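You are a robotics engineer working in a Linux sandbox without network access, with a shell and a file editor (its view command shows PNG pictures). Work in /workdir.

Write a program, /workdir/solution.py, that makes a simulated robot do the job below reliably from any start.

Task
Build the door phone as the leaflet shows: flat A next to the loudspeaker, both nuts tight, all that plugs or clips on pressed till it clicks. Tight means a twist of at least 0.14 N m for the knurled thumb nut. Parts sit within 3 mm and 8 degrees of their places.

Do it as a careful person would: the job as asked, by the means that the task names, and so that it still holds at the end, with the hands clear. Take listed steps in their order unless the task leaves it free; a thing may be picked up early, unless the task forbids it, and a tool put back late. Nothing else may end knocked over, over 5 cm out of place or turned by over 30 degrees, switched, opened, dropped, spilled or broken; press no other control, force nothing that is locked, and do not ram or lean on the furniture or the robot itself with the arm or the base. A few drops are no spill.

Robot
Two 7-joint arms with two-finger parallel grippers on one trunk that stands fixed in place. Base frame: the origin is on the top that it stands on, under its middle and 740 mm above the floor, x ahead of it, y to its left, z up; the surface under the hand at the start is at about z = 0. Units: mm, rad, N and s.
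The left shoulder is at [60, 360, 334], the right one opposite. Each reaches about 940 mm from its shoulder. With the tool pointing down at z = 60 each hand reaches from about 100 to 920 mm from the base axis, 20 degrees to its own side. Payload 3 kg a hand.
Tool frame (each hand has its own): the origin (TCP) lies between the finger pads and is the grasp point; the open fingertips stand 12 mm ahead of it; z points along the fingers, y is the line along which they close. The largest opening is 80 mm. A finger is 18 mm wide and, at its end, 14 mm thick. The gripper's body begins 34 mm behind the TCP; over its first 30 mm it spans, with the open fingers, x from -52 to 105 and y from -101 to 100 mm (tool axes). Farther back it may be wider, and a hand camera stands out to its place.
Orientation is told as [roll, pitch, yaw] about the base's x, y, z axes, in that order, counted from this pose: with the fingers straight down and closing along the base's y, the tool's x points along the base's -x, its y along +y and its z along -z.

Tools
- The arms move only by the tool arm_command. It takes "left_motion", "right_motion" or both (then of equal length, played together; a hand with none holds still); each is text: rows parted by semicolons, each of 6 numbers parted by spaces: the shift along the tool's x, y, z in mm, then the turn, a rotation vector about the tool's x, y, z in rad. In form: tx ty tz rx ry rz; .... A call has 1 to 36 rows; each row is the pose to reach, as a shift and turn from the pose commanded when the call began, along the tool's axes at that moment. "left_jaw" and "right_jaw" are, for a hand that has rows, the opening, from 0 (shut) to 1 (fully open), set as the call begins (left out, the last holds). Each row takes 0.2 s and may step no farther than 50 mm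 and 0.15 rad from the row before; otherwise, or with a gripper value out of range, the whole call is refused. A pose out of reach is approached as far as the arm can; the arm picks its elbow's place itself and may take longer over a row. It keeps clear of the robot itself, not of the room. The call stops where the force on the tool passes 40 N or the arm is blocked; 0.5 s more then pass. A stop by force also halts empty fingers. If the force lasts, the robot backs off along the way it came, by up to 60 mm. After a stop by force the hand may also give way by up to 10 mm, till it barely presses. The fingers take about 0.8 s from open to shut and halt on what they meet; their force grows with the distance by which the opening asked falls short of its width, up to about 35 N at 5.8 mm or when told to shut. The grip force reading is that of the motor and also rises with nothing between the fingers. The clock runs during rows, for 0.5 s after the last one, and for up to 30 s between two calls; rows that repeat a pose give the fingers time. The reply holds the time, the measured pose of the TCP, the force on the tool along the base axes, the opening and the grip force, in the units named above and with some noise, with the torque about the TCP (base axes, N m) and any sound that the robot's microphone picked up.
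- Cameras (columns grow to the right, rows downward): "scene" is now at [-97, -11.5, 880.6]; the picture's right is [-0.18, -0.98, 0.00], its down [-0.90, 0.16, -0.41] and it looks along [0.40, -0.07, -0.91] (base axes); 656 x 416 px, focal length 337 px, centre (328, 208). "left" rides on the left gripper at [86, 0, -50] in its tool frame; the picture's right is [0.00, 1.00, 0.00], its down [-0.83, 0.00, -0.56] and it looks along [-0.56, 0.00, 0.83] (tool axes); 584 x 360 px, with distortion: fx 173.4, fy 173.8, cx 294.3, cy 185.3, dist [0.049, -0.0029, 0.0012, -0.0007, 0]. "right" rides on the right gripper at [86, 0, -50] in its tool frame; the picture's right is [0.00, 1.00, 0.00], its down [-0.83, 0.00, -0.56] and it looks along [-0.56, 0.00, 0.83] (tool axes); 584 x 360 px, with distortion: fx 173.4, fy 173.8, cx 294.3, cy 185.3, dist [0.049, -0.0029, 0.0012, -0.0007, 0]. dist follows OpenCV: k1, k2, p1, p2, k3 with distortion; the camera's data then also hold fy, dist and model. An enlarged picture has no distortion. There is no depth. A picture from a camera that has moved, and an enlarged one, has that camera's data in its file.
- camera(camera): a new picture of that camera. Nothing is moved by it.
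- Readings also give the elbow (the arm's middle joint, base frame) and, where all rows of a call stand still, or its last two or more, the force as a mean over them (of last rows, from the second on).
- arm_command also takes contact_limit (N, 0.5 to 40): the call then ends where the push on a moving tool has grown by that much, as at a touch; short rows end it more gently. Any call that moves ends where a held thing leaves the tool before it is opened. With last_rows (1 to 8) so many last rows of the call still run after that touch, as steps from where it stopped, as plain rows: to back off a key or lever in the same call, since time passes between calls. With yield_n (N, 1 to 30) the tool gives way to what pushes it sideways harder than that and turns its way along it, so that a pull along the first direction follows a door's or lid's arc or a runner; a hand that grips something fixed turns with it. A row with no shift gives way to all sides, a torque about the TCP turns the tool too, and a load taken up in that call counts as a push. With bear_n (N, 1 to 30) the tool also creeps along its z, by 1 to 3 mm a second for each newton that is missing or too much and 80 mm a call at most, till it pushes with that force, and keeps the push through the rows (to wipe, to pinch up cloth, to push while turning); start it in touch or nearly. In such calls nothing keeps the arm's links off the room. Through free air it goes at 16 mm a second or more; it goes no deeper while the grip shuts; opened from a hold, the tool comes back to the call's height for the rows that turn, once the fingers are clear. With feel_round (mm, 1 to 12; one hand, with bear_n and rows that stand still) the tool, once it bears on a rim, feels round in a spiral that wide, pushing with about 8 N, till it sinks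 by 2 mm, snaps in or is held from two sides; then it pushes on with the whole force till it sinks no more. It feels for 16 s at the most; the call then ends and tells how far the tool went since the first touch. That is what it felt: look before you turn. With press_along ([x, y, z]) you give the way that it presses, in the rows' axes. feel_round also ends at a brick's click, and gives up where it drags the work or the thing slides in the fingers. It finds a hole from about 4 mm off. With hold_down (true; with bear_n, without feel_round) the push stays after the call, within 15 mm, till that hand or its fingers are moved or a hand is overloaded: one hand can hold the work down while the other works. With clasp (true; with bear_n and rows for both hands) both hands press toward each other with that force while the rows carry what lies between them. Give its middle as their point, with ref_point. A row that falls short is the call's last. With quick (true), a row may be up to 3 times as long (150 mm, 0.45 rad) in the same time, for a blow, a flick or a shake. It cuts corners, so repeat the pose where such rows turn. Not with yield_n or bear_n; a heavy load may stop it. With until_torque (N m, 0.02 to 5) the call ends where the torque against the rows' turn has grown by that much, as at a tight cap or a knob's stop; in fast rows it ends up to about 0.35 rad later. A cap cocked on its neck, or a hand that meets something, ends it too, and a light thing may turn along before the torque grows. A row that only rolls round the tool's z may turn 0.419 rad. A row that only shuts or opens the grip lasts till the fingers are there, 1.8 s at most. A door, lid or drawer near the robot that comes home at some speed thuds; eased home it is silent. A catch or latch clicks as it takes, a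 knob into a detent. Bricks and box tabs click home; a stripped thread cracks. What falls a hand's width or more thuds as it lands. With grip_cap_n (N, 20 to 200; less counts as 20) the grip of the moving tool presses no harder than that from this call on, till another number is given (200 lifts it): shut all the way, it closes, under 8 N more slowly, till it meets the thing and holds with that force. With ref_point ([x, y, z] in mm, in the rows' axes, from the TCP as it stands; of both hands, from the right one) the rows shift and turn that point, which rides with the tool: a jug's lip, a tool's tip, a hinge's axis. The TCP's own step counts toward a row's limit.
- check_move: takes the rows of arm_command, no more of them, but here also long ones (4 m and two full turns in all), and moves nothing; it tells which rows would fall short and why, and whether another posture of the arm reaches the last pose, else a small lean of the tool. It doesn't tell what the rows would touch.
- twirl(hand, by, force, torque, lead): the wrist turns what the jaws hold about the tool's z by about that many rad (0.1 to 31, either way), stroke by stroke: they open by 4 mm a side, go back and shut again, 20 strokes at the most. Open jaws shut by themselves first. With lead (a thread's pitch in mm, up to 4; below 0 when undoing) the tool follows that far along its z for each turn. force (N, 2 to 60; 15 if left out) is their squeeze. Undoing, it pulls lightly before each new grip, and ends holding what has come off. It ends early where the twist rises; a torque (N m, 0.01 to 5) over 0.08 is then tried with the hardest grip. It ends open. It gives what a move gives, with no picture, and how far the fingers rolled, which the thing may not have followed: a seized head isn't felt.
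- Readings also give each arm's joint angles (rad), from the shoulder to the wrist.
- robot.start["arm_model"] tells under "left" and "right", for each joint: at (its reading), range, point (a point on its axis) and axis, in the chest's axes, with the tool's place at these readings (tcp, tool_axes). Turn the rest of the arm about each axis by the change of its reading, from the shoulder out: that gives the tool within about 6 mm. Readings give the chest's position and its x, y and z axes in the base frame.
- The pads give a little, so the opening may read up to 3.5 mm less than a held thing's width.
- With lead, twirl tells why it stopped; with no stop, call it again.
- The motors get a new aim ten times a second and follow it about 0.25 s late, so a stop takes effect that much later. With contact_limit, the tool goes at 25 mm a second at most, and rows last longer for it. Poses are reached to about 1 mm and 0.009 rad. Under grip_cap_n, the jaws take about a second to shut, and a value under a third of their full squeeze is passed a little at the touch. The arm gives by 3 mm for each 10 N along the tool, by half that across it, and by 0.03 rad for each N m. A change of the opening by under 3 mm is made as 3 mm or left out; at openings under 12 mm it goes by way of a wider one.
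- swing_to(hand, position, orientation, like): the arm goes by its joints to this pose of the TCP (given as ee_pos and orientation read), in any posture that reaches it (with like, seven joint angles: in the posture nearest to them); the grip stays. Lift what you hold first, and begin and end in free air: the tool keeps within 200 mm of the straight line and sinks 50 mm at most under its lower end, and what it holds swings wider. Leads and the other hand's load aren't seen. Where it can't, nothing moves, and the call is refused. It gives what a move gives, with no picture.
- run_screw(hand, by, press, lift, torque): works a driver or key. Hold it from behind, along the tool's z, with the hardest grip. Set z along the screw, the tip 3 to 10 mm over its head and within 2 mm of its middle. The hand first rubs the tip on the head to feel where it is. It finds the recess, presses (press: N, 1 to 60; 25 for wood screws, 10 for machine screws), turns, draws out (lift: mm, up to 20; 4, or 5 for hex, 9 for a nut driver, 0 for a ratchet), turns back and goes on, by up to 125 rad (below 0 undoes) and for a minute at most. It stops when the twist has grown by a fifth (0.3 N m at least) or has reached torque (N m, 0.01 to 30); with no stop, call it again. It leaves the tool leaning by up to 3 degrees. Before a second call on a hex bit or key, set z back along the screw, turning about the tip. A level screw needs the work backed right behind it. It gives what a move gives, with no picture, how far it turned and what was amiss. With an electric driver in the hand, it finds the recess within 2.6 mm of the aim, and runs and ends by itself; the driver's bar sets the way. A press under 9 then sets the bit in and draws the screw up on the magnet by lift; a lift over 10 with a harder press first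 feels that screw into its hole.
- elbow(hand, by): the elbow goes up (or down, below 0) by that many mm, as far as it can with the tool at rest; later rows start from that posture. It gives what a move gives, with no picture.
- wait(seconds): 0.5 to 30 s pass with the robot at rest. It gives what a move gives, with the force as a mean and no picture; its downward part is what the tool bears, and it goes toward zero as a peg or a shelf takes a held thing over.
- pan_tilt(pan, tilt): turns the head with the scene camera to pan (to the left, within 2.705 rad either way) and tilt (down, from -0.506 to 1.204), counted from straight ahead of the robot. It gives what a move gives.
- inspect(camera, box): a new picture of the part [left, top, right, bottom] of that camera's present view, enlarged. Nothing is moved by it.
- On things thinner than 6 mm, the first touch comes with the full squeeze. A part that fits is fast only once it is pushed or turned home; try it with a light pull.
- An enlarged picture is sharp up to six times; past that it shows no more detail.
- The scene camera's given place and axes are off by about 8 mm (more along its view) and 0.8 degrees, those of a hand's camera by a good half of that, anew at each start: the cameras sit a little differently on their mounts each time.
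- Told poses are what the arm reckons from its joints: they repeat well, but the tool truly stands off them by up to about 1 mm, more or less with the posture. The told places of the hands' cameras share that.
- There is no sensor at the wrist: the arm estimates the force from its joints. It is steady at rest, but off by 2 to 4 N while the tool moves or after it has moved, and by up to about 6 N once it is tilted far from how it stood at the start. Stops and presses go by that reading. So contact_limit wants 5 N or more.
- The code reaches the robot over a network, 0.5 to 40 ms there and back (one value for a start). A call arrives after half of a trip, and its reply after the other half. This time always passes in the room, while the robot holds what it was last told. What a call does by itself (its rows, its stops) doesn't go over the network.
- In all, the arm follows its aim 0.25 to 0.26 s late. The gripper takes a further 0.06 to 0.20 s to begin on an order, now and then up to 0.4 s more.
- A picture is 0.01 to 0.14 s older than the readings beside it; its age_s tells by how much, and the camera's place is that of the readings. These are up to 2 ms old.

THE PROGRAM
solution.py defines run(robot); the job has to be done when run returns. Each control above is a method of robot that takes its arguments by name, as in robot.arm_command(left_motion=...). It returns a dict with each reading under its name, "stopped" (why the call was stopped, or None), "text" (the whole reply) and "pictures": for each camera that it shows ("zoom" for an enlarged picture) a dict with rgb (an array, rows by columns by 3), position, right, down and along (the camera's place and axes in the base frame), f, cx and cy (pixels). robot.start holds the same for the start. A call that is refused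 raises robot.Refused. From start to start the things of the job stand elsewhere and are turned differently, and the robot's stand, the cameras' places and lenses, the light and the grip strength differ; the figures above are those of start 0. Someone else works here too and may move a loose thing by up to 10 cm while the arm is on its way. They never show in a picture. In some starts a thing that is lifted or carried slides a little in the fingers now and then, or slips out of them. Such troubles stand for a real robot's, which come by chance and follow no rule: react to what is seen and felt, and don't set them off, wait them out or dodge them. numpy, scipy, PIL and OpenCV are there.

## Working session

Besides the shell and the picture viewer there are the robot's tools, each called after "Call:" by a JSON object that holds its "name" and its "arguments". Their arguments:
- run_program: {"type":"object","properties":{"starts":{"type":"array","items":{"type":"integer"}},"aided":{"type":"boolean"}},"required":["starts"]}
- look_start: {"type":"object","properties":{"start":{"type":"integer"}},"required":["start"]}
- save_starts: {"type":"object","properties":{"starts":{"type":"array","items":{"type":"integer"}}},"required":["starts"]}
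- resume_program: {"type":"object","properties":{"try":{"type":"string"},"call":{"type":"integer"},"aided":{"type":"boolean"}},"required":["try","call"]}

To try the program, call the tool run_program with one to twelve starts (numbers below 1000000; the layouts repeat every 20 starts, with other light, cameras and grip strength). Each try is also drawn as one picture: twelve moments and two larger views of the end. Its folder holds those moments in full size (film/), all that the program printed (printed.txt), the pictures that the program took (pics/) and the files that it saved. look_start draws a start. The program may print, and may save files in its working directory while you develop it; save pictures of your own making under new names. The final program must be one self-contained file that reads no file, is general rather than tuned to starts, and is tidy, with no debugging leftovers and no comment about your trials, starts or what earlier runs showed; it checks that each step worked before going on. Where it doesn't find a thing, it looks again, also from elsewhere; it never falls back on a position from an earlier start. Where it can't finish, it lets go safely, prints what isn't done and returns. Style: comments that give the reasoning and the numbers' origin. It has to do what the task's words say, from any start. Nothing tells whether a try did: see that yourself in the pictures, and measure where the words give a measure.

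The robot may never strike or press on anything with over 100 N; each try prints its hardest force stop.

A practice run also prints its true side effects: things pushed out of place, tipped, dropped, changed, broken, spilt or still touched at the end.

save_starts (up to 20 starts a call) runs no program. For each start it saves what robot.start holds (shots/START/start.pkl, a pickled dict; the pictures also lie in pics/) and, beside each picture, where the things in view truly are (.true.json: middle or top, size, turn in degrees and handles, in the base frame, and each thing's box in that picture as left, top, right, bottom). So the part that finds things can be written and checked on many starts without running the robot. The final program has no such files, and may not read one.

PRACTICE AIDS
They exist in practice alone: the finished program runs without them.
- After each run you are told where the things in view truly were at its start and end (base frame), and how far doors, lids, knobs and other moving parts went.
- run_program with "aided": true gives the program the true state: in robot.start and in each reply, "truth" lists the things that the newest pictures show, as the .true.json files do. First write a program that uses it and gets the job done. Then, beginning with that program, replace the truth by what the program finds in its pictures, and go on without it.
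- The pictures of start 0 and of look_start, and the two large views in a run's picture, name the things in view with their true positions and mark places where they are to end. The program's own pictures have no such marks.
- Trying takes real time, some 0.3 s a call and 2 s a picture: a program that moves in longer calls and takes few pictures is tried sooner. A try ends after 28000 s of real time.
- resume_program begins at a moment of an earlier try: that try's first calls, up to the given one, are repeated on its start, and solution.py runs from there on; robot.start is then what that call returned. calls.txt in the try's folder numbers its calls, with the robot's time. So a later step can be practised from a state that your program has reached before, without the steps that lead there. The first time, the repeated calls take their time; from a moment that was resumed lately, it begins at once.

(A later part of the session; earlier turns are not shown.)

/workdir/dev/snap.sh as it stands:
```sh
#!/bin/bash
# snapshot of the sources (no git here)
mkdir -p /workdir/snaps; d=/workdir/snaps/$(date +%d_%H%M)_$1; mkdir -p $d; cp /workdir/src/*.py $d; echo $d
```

Call:
{"name": "run_program", "arguments": {"starts": [0,1,8,2], "aided": true}}

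```text
start 0: the program ran to its end; ended at 1167 s after 599 calls; force stops 0; side effects: none; picture: runs/032_start0/film.png
truly, at the start (base frame, mm): round loudspeaker middle [256.0, 124.0, 17.0], turned 19.0 degrees; red name plate middle [303.0, -411.0, 22.0], turned -109.0 degrees; teal name plate middle [369.0, -93.0, 22.0], turned -175.0 degrees; door phone cover middle [425.0, -70.0, 24.0], turned -90.0 degrees; camera module middle [164.0, 95.0, 15.0], turned 136.0 degrees; fob reader middle [159.0, 175.0, 10.0], turned 102.0 degrees; steel bell push middle [352.0, -262.0, 16.0], turned 127.0 degrees; steel bell push middle [391.0, -353.0, 16.0], turned -91.0 degrees; knurled thumb nut middle [366.0, -192.0, 17.0], turned 179.0 degrees; knurled thumb nut middle [380.0, -313.0, 17.0], turned -34.0 degrees; lens bezel middle [304.0, -495.0, 6.0], turned 120.0 degrees; rain hood middle [383.0, 243.0, 35.0], turned -55.0 degrees; door phone leaflet middle [583.0, -70.0, 133.0], turned -90.0 degrees; green job board middle [340.0, -70.0, 9.0], turned -90.0 degrees; door phone chassis middle [290.0, -70.0, 30.0], turned -90.0 degrees
truly, at the end (base frame, mm): red name plate middle [299.0, -61.0, 33.0], turned -90.0 degrees; yellow name plate middle [299.0, -93.0, 33.0], turned -90.0 degrees; teal name plate middle [298.0, -125.0, 33.0], turned -90.0 degrees; door phone cover middle [290.0, -70.0, 28.0], turned -90.0 degrees; steel bell push middle [274.0, -93.0, 33.0], turned -15.0 degrees; steel bell push middle [274.0, -61.0, 33.0], turned -27.0 degrees; steel bell push middle [274.0, -125.0, 33.0], turned -47.0 degrees; knurled thumb nut middle [290.0, -191.0, 50.0], turned -68.0 degrees; knurled thumb nut middle [290.0, 53.0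, 50.0], turned 5.0 degrees; lens bezel middle [290.0, 20.0, 49.0], turned -104.0 degrees; rain hood middle [290.0, 40.0, 39.0], turned -90.0 degrees
 1096 look r False True 0.76 [ 303.9 -493.8    6.4] moved 0.4 err[-0.1  1.2  0.4] tilt 0/0
 544 1102 gripped r w24.7/26 open +12.0 lean 15/14 [ 3.14  0.   17.72]
 547 1104 hold 0.81 change [-0.68 -0.09  0.36  0.   -0.    0.  ] err[-0.7  1.1  1.1] tilt 0/0
 547 1104 == seat_part lens bezel (1693s)
 552 1111 hold 0.85 change [ 0.46 -0.47  0.03  0.   -0.    0.  ] err[ 0.1 -0.3  1.3] tilt 0/0
 553 1111 chassis [290.52 -70.55  10.28] change [0.14 0.14 2.01] 0.90/164
 556 1114 hold 0.76 change [ 0.31 -0.    0.04  0.   -0.    0.  ] err[0. 0. 1.] tilt 0/0
 556 1114 chassis [289.88 -69.71   8.66] change [-0.85 -0.63 -1.62] 0.98/114
 559 1118 > arm_c r [289.2  22.8  62.6] F [-1.   1.5  1.1] stopped in row 3 (right hand): TOUCH, as far along as the tool got
 562 1122 > arm_c r [289.   22.5  61.5] F [-3.5 -3.3 19. ] heard: snap
 562 1122 pressed 33.0 F [-3.8 -4.3 18.3] left 1.4
 563 1123 inserted True [ 0.1  -0.33  1.35] miss [-0.2  0.3] [ 0.1 -0.5] [0.  0.6] [ 0.3 -0. ]
 566 1126 chassis [290.04 -69.59   8.67] change [-0.11  0.15  0.01] 0.97/196
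 566 1126 SITS True 0.80 [ 0.18 -0.01  1.24] err[-0.1  0.2  0.8] tilt 0/0
 566 1126 == take rain hood (1732s)
 569 1131 look r True True 0.60 [383.1 244.   35.1] moved 1.8 err[0.1 1.  0.1] tilt 0/0 yaw -54/-55
 571 1133 look r False True 0.61 [383.1 243.6  34.8] moved 0.4 err[ 0.1  0.6 -0.2] tilt 0/0 yaw -54/-55
 574 1139 gripped r w64.2/65 open +12.0 lean 0/0 [-11.     0.    51.25]
 577 1140 hold 0.67 change [ 0.09 -0.17 -0.15  0.    0.   -0.  ] err[ 0.3  0.2 -1. ] tilt 0/0 yaw -54/-55
 577 1140 == seat_part rain hood (1758s)
 582 1145 hold 0.61 change [ 0.09 -0.06  0.27  0.    0.   -0.01] err[-0.1  0.8 -0.6] tilt 0/0 yaw -90/-91
 583 1145 chassis [289.68 -69.31   8.27] change [-0.29 -0.36 -0.4 ] 0.99/195
 586 1148 hold 0.67 change [-0.05  0.07 -0.07  0.    0.   -0.  ] err[-0.   0.8 -0.5] tilt 0/1 yaw -90/-90
 586 1148 chassis [289.78 -69.35   8.28] change [0.04 0.1  0.01] 0.96/194
 589 1154 > arm_c r [289.6  52.   66.1] F [-1.3  0.7  1.8] stopped in row 12 (right hand): TOUCH, as far along as the tool got
 593 1159 > arm_c r [289.8  51.7  64.4] F [-5.5 -5.1 22.3] heard: snap
 593 1159 pressed 33.0 F [-5.  -5.8 21.5] left -0.0
 594 1160 inserted True [ 0.19  0.36 -0.04] miss [0.3 0.1] [0.1 0.1] [-0.4  0.1] [-0.   0.7]
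 597 1164 chassis [289.94 -68.79   8.31] change [-0.56  0.17  0.04] 0.97/203
 597 1164 SITS True 0.73 [ 0.19 -0.22  0.83] err[-0.2  0.2 -0.1] tilt 0/0 yaw -89/-90
The door phone is built.
 599 1167 end (1799s)

start 1: the program ran to its end; ended at 1133 s after 578 calls; force stops 0; side effects: none; picture: runs/032_start1/film.png
truly, at the start (base frame, mm): round loudspeaker middle [320.0, 270.0, 17.0], turned -90.0 degrees; red name plate middle [336.0, -202.0, 22.0], turned -28.0 degrees; yellow name plate middle [427.0, -336.0, 13.0], turned 26.0 degrees; teal name plate middle [455.0, -83.0, 22.0], turned 127.0 degrees; door phone cover middle [475.0, 80.0, 24.0], turned -90.0 degrees; camera module middle [222.0, 193.0, 15.0], turned 39.0 degrees; fob reader middle [213.0, 269.0, 10.0], turned 74.0 degrees; steel bell push middle [324.0, -128.0, 15.0], turned -73.0 degrees; steel bell push middle [361.0, -328.0, 7.0], turned 142.0 degrees; steel bell push middle [381.0, -242.0, 16.0], turned -71.0 degrees; knurled thumb nut middle [414.0, -4.0, 17.0], turned -54.0 degrees; knurled thumb nut middle [435.0, -180.0, 17.0], turned -90.0 degrees; lens bezel middle [334.0, -279.0, 15.0], turned -150.0 degrees; rain hood middle [524.0, 363.0, 33.0], turned -89.0 degrees; door phone leaflet middle [633.0, 80.0, 133.0], turned -90.0 degrees; green job board middle [390.0, 80.0, 9.0], turned -90.0 degrees
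truly, at the end (base frame, mm): red name plate middle [349.0, 88.0, 33.0], turned -90.0 degrees; yellow name plate middle [349.0, 56.0, 33.0], turned -90.0 degrees; teal name plate middle [349.0, 24.0, 33.0], turned -90.0 degrees; door phone cover middle [340.0, 81.0, 28.0], turned -90.0 degrees; steel bell push middle [324.0, 24.0, 33.0], turned -13.0 degrees; steel bell push middle [324.0, 88.0, 33.0], turned 180.0 degrees; steel bell push middle [324.0, 56.0, 33.0], turned 163.0 degrees; knurled thumb nut middle [340.0, -42.0, 50.0], turned -177.0 degrees; knurled thumb nut middle [340.0, 202.0, 50.0], turned -35.0 degrees; lens bezel middle [340.0, 171.0, 49.0], turned -105.0 degrees; rain hood middle [340.0, 189.0, 39.0], turned -91.0 degrees
look l False True 0.74 [ 333.6 -278.7   15.5] moved 0.2 err[-0.4  0.3  0.5] tilt 0/0
 524 1061 gripped l w25.1/26 open +12.0 lean 14/14 [ 2.88  0.   16.76]
 527 1063 hold 0.77 change [-0.88  1.21  0.6  -0.   -0.   -0.  ] err[-0.5  0.1  0.5] tilt 0/0
 527 1063 == seat_part lens bezel (1602s)
 531 1069 hold 0.84 change [ 0.43 -0.57  0.1   0.   -0.    0.  ] err[-1.   0.1  1.5] tilt 0/0
 532 1069 chassis [339.31  80.35   8.53] change [0.23 0.18 0.55] 0.73/432
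 535 1073 hold 0.82 change [-0.25  0.03  0.07  0.   -0.    0.  ] err[-1.4  0.3  1.3] tilt 0/0
 535 1073 chassis [339.42  80.07   8.38] change [ 0.28  0.11 -0.15] 0.79/301
 538 1077 > arm_c l [341.3 168.5  61. ] F [-2.5  1.6  2. ] stopped in row 4 (left hand): TOUCH, as far along as the tool got
 541 1081 > arm_c l [341.6 168.5  59.5] F [-7.6  7.  18.7] heard: snap
 541 1081 pressed 33.0 F [-6.4  6.9 18.8] left 1.5
 542 1082 inserted True [-0.41  0.46  1.47] miss [ 0.3 -0.3] [-0.   0.6] [-1.   0.2] [-0.7  0.6]
 545 1085 chassis [339.39  80.05   8.32] change [ 0.02 -0.03 -0.07] 0.77/376
 545 1085 SITS True 0.77 [-0.25 -0.28  1.47] err[-0.6  0.4  0.6] tilt 0/0
 545 1085 == take rain hood (1637s)
 548 1093 look l True True 0.55 [525.3 362.   33.1] moved 2.9 err[ 0.3 -1.   0.1] tilt 8/9 yaw -89/-90
 551 1096 look l False True 0.54 [525. 362.  33.] moved 0.3 err[-0. -1.  0.] tilt 8/9 yaw -89/-90
 554 1102 gripped l w64.5/65 open +12.0 lean 20/14 [-4.49  0.   50.3 ]
 557 1104 hold 0.76 change [ 0.14 -0.02  0.33 -0.02 -0.01  0.  ] err[ 0.3 -0.6 -0.3] tilt 8/9 yaw -89/-89
 557 1104 == seat_part rain hood (1660s)
 562 1111 hold 0.74 change [ 0.22 -0.07 -0.14 -0.    0.    0.  ] err[-0.7 -0.8 -0.6] tilt 0/0 yaw -90/-90
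 563 1111 chassis [338.74  79.79   8.59] change [ 0.27 -0.65  0.27] 0.89/202
 567 1115 hold 0.77 change [-0.2  -0.14  0.02 -0.   -0.    0.  ] err[-0.6 -0.5 -0. ] tilt 0/1 yaw -90/-90
 567 1115 chassis [338.7   80.49   9.07] change [-0.7  -0.04  0.48] 0.88/317
 570 1121 > arm_c l [338.5 193.4  64.5] F [-0.9 -0.2  0.9] stopped in row 11 (left hand): TOUCH, as far along as the tool got
 572 1123 > arm_c l [339.  193.   63.3] F [-1.6  0.4 12.9] heard: snap
 572 1123 pressed 33.0 F [ 0.  -0.9 13.3] left 0.2
 573 1125 inserted True [ 0.12 -0.52  0.18] miss [0.3 0.3] [ 0.1 -0.3] [-0.3 -0.2] [-0.4 -0.2]
 576 1127 chassis [338.78  79.72   8.5 ] change [ 0.77  0.09 -0.57] 0.95/256
 576 1127 SITS True 0.71 [-0.61  0.11  0.58] err[-0.7  0.1 -0.1] tilt 0/0 yaw -90/-91
The door phone is built.
 578 1133 end (1701s)

start 8: the program ran to its end; ended at 1190 s after 643 calls; force stops 0; side effects: none; picture: runs/032_start8/film.png
truly, at the start (base frame, mm): round loudspeaker middle [320.0, 120.0, 17.0], turned -90.0 degrees; red name plate middle [354.0, -328.0, 22.0], turned 12.0 degrees; yellow name plate middle [310.0, -460.0, 7.0], turned 97.0 degrees; teal name plate middle [411.0, -189.0, 22.0], turned 47.0 degrees; door phone cover middle [475.0, -70.0, 24.0], turned -90.0 degrees; camera module middle [215.0, 194.0, 15.0], turned -145.0 degrees; fob reader middle [258.0, 121.0, 19.0], turned 20.0 degrees; steel bell push middle [423.0, -51.0, 16.0], turned -113.0 degrees; steel bell push middle [318.0, -486.0, 6.0], turned -99.0 degrees; steel bell push middle [416.0, -383.0, 16.0], turned 101.0 degrees; knurled thumb nut middle [390.0, -255.0, 17.0], turned -4.0 degrees; knurled thumb nut middle [413.0, -327.0, 17.0], turned 125.0 degrees; lens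 bezel middle [383.0, -490.0, 6.0], turned -19.0 degrees; rain hood middle [415.0, 166.0, 35.0], turned 77.0 degrees; door phone leaflet middle [637.0, 41.0, 133.0], turned -91.0 degrees; green job board middle [390.0, -70.0, 9.0], turned -90.0 degrees
truly, at the end (base frame, mm): round loudspeaker middle [340.0, -22.0, 27.0], turned -95.0 degrees; red name plate middle [349.0, -62.0, 33.0], turned -90.0 degrees; yellow name plate middle [349.0, -94.0, 33.0], turned -91.0 degrees; teal name plate middle [349.0, -126.0, 33.0], turned -90.0 degrees; door phone cover middle [340.0, -70.0, 28.0], turned -90.0 degrees; steel bell push middle [325.0, -94.0, 33.0], turned 167.0 degrees; steel bell push middle [325.0, -126.0, 33.0], turned 16.0 degrees; steel bell push middle [325.0, -62.0, 33.0], turned 15.0 degrees; knurled thumb nut middle [340.0, 52.0, 50.0], turned 110.0 degrees; knurled thumb nut middle [340.0, -192.0, 50.0], turned -153.0 degrees; lens bezel middle [340.0, 20.0, 49.0], turned 56.0 degrees; rain hood middle [340.0, 39.0, 39.0], turned -90.0 degrees
1114 look r False True 0.82 [ 382.4 -490.7    6.4] moved 0.7 err[-0.6 -0.7  0.4] tilt 0/0
 587 1119 gripped r w25.2/26 open +12.0 lean 0/0 [-0.    0.   15.75]
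 590 1121 hold 0.86 change [-0.72  0.29 -0.3   0.   -0.    0.  ] err[-0.4 -1.3  0.3] tilt 0/0
 590 1121 == seat_part lens bezel (1614s)
 595 1127 hold 0.69 change [-0.29 -0.44  0.22  0.   -0.    0.  ] err[ 0.7 -0.9 -0.1] tilt 0/0
 596 1127 chassis [341.12 -70.63   8.11] change [-0.42  1.41  0.08] 0.88/267
 600 1131 hold 0.66 change [-0.15 -0.04  0.05 -0.   -0.    0.  ] err[ 1.1 -1.6  0.2] tilt 0/1
 600 1131 chassis [341.23 -70.8    8.15] change [0.17 0.12 0.04] 0.84/182
 603 1135 > arm_c r [340.   19.2  60.4] F [-0.4 -1.3  1.7] stopped in row 4 (right hand): TOUCH, as far along as the tool got
 606 1139 > arm_c r [340.5  19.2  59.2] F [-2.  -9.  18.4] heard: snap
 606 1139 pressed 33.0 F [-2.  -7.5 19.3] left 1.1
 607 1140 inserted True [ 0.57 -0.57  1.13] miss [0.4 0.2] [0.6 0.5] [-0.5 -0.4] [ 0.2 -0.6]
 610 1143 chassis [341.03 -70.51   8.2 ] change [-0.29 -0.2   0.04] 0.89/262
 610 1143 SITS True 0.75 [0.44 0.3  1.23] err[ 0.9 -1.   0.4] tilt 1/0
 610 1143 == take rain hood (1648s)
 613 1148 look r True True 0.62 [415.8 165.3  34.6] moved 0.9 err[ 0.8 -0.7 -0.4] tilt 0/0 yaw 76/77
 615 1150 look r False True 0.68 [415.5 165.5  34.5] moved 0.3 err[ 0.5 -0.5 -0.5] tilt 0/0 yaw 76/77
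 618 1155 gripped r w64.4/65 open +12.0 lean 0/0 [-11.     0.    49.25]
 621 1157 hold 0.82 change [ 0.14 -0.09  0.08 -0.   -0.    0.  ] err[ 0.5 -0.  -0.9] tilt 0/0 yaw 76/77
 621 1157 == seat_part rain hood (1663s)
 626 1164 hold 0.79 change [ 0.3   0.75  0.58 -0.   -0.   -0.  ] err[ 0.4 -0.5  0.2] tilt 0/1 yaw -89/-90
 627 1164 chassis [340.61 -70.1    8.89] change [-0.41 -0.42  0.69] 0.76/161
 631 1169 hold 0.83 change [-0.34  0.26 -0.22 -0.    0.    0.  ] err[-0.1  0.4  0.2] tilt 0/0 yaw -89/-90
 631 1169 chassis [340.78 -69.63   9.13] change [-0.47  0.18  0.24] 0.84/516
 634 1175 > arm_c r [340.   50.9  62.8] F [-1.4 -2.7  1.4] stopped in row 11 (right hand): TOUCH, as far along as the tool got
 637 1178 > arm_c r [340.   50.8  61.1] F [-3.  -8.9 18.9] heard: snap
 637 1178 pressed 33.0 F [-2.2 -7.7 19.7] left -0.3
 638 1180 inserted True [ 0.3  -0.35 -0.23] miss [0.1 0.1] [ 0.3 -0.1] [-0.   0.1] [ 0.3 -0.2]
 641 1182 chassis [340.95 -69.59   9.02] change [-0.04  0.17 -0.11] 0.95/345
 641 1182 SITS True 0.66 [-0.54 -0.42 -0.58] err[ 0.5  0.6 -0.9] tilt 0/0 yaw -90/-90
The door phone is built.
 643 1190 end (1711s)

start 2: the program ran to its end; ended at 1143 s after 586 calls; force stops 0; side effects: none; picture: runs/032_start2/film.png
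truly, at the start (base frame, mm): round loudspeaker middle [298.0, 78.0, 17.0], turned 97.0 degrees; red name plate middle [358.0, -526.0, 13.0], turned 70.0 degrees; yellow name plate middle [312.0, -467.0, 22.0], turned 40.0 degrees; teal name plate middle [255.0, -310.0, 23.0], turned -90.0 degrees; door phone cover middle [408.0, -88.0, 24.0], turned -97.0 degrees; camera module middle [213.0, 101.0, 24.0], turned 31.0 degrees; fob reader middle [212.0, -46.0, 19.0], turned -44.0 degrees; steel bell push middle [268.0, -339.0, 16.0], turned 94.0 degrees; steel bell push middle [372.0, -405.0, 16.0], turned -68.0 degrees; knurled thumb nut middle [419.0, -282.0, 17.0], turned -178.0 degrees; knurled thumb nut middle [353.0, -360.0, 17.0], turned -92.0 degrees; lens bezel middle [255.0, -536.0, 6.0], turned 62.0 degrees; rain hood middle [357.0, 200.0, 35.0], turned 22.0 degrees; door phone leaflet middle [583.0, -120.0, 133.0], turned -90.0 degrees; green job board middle [340.0, -120.0, 9.0], turned -90.0 degrees; door phone chassis middle [290.0, -120.0, 30.0], turned -90.0 degrees
truly, at the end (base frame, mm): red name plate middle [299.0, -113.0, 33.0], turned -90.0 degrees; yellow name plate middle [299.0, -145.0, 33.0], turned -90.0 degrees; teal name plate middle [299.0, -176.0, 33.0], turned -90.0 degrees; door phone cover middle [290.0, -120.0, 28.0], turned -90.0 degrees; steel bell push middle [275.0, -112.0, 33.0], turned -44.0 degrees; steel bell push middle [274.0, -176.0, 33.0], turned 73.0 degrees; steel bell push middle [274.0, -144.0, 33.0], turned -17.0 degrees; knurled thumb nut middle [290.0, -242.0, 50.0], turned 18.0 degrees; knurled thumb nut middle [290.0, 2.0, 50.0], turned 15.0 degrees; lens bezel middle [290.0, -30.0, 49.0], turned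 137.0 degrees; rain hood middle [290.0, -11.0, 39.0], turned -90.0 degrees
/0
 528 1068 look r False True 0.77 [ 256.  -537.1    6.4] moved 0.3 err[ 1.  -1.1  0.4] tilt 0/0
 531 1074 gripped r w24.5/26 open +12.0 lean 30/30 [-0.36  0.   18.62]
 534 1076 hold 0.91 change [ 1.23  0.06 -1.15  0.01  0.03  0.  ] err[-0.4 -0.4 -0.4] tilt 1/0
 534 1076 == seat_part lens bezel (1698s)
 540 1083 hold 0.89 change [0.64 0.59 0.19 0.   0.   0.  ] err[-0.3 -1.5 -0.6] tilt 0/2
 541 1083 chassis [ 290.11 -121.71    8.84] change [1.19 1.21 0.67] 0.81/721
 545 1088 hold 0.89 change [-0.03 -0.31 -0.19  0.01  0.    0.  ] err[-0.1 -0.8 -0.1] tilt 0/2
 545 1088 chassis [ 290.01 -121.34    9.11] change [-0.36 -0.1   0.28] 0.83/525
 548 1093 > arm_c r [291.5 -29.3  63.8] F [3.  2.7 1.6] stopped in row 3 (right hand): TOUCH, as far along as the tool got
 551 1097 > arm_c r [291.  -29.2  62.3] F [-1.1 -3.  20. ] heard: snap
 551 1097 pressed 33.0 F [-3.9 -5.9 19.8] left -0.3
 552 1098 inserted True [-0.23 -0.04 -0.26] miss [0.  0.6] [ 0.2 -0. ] [0.4 0.2] [ 0.2 -0.1]
 555 1101 chassis [ 290.48 -121.44    8.91] change [ 0.1   0.47 -0.2 ] 0.81/675
 555 1101 SITS True 0.73 [-1.41  0.64  0.95] err[1.4 0.1 0.5] tilt 0/0
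 555 1101 == take rain hood (1746s)
 558 1107 look r True True 0.52 [358.2 199.4  35.2] moved 2.2 err[ 1.2 -0.6  0.2] tilt 0/0 yaw 21/22
 560 1109 look r False True 0.56 [358.1 199.7  35.2] moved 0.4 err[ 1.1 -0.3  0.2] tilt 0/0 yaw 21/22
 563 1115 gripped r w64.2/65 open +12.0 lean 0/0 [-11.     0.    49.25]
 566 1117 hold 0.72 change [-0.46 -0.96 -0.14  0.    0.    0.  ] err[0.6 0.  0.3] tilt 0/0 yaw 21/22
 566 1117 == seat_part rain hood (1763s)
 570 1122 hold 0.64 change [ 0.33  0.78 -0.23 -0.    0.    0.  ] err[ 0.4 -0.3 -0.6] tilt 0/1 yaw -89/-90
 571 1122 chassis [ 289.85 -120.88    8.41] change [-0.56 -0.64 -0.5 ] 0.99/194
 574 1126 hold 0.67 change [0.08 0.25 0.15 0.   0.   0.  ] err[ 0.7 -1.  -0.5] tilt 0/0 yaw -90/-90
 574 1126 chassis [ 290.04 -121.19    8.51] change [0.31 0.2  0.11] 0.95/191
 577 1131 > arm_c r [290.3  -1.4  63.8] F [1.4 1.4 0.8] stopped in row 11 (right hand): TOUCH, as far along as the tool got
 580 1135 > arm_c r [290.7  -1.1  62.4] F [-1.  -2.8 19.5] heard: snap
 580 1135 pressed 33.0 F [-2.9 -4.9 19.1] left 0.4
 581 1136 inserted True [0.51 0.19 0.37] miss [-0.  -0.2] [ 0.4 -0. ] [-0.4 -0. ] [ 0.1 -0.1]
 584 1139 chassis [ 289.88 -120.63    8.4 ] change [-0.56 -0.16 -0.11] 0.96/203
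 584 1139 SITS True 0.75 [0.64 0.03 0.96] err[ 0.8 -1.1  0.1] tilt 0/0 yaw -90/-90
The door phone is built.
 586 1143 end (1803s)
```

```bash
cd /workdir && bash dev/snap.sh four_ok && python3 dev/tr.py 032 | head -120
```

```text
/workdir/snaps/02_0258_four_ok
##### 032_start0
94 153 look r True True 0.69 [256.8 124.9 17.2] moved 4.2 err[0.8 0.9 0.2] tilt 0/0 {dspeaker}
553 1111 chassis [290.52 -70.55 10.28] change [0.14 0.14 2.01] 0.90/164 {ns bezel}
The door phone is built.
599 1167 end (1799s) {ain hood}
refused swings 3 {'take': 15, 'seat_part': 14, 'hand_over': 3, 'set_down': 1}
##### 032_start1
247 362 look l False True 0.44 [322.2 -124.6 15.4] moved 4.5 err[-1.8 3.4 0.4] tilt 90/90 {ell push}
249 364 look l False True 0.60 [324.3 -128.7 15.7] moved 4.6 err[0.3 -0.7 0.7] tilt 89/90 {ell push}
The door phone is built.
578 1133 end (1701s) {ain hood}
refused swings 1 {'take': 15, 'seat_part': 14, 'set_down': 1, 'hand_over': 3}
##### 032_start2
120 188 > arm_c r [290 -73.9 39.6] F [1.8 1.8 -0.2] the right tool went since the first touch: [-0.6, -2.0, -0.1] / it sank and bears again, or is he {dspeaker}
The door phone is built.
586 1143 end (1803s) {ain hood}
refused swings 4 {'take': 14, 'seat_part': 14, 'hand_over': 3}
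##### 032_start8
56 74 survey: missing [] low [('bell push', 0.46)] {}
95 150 look r False True 0.55 [321.6 119.8 17.2] moved 1.5 err[-4.4 -0.2 0.2] tilt 0/0 {dspeaker}
loudspeaker: the right hand didn't get hold of the loudspeaker
106 167 look r True False 0.55 [321.6 119.8 17.2] moved 0.0 err[-41.4 2.8 0.2] tilt 0/0 {dspeaker}
loudspeaker: the loudspeaker isn't where it was
106 167 == hunt (231s) {dspeaker}
491 699 hold 0.96 change [0.06 0.59 -6.83 0 0 0] err[-0.5 -0.3 -0.6] tilt 0/1 yaw -89/-90 {cover}
The door phone is built.
643 1190 end (1711s) {ain hood}
refused swings 0 {'take': 18, 'seat_part': 14, 'hunt': 1, 'hand_over': 4, 'set_down': 2}
```

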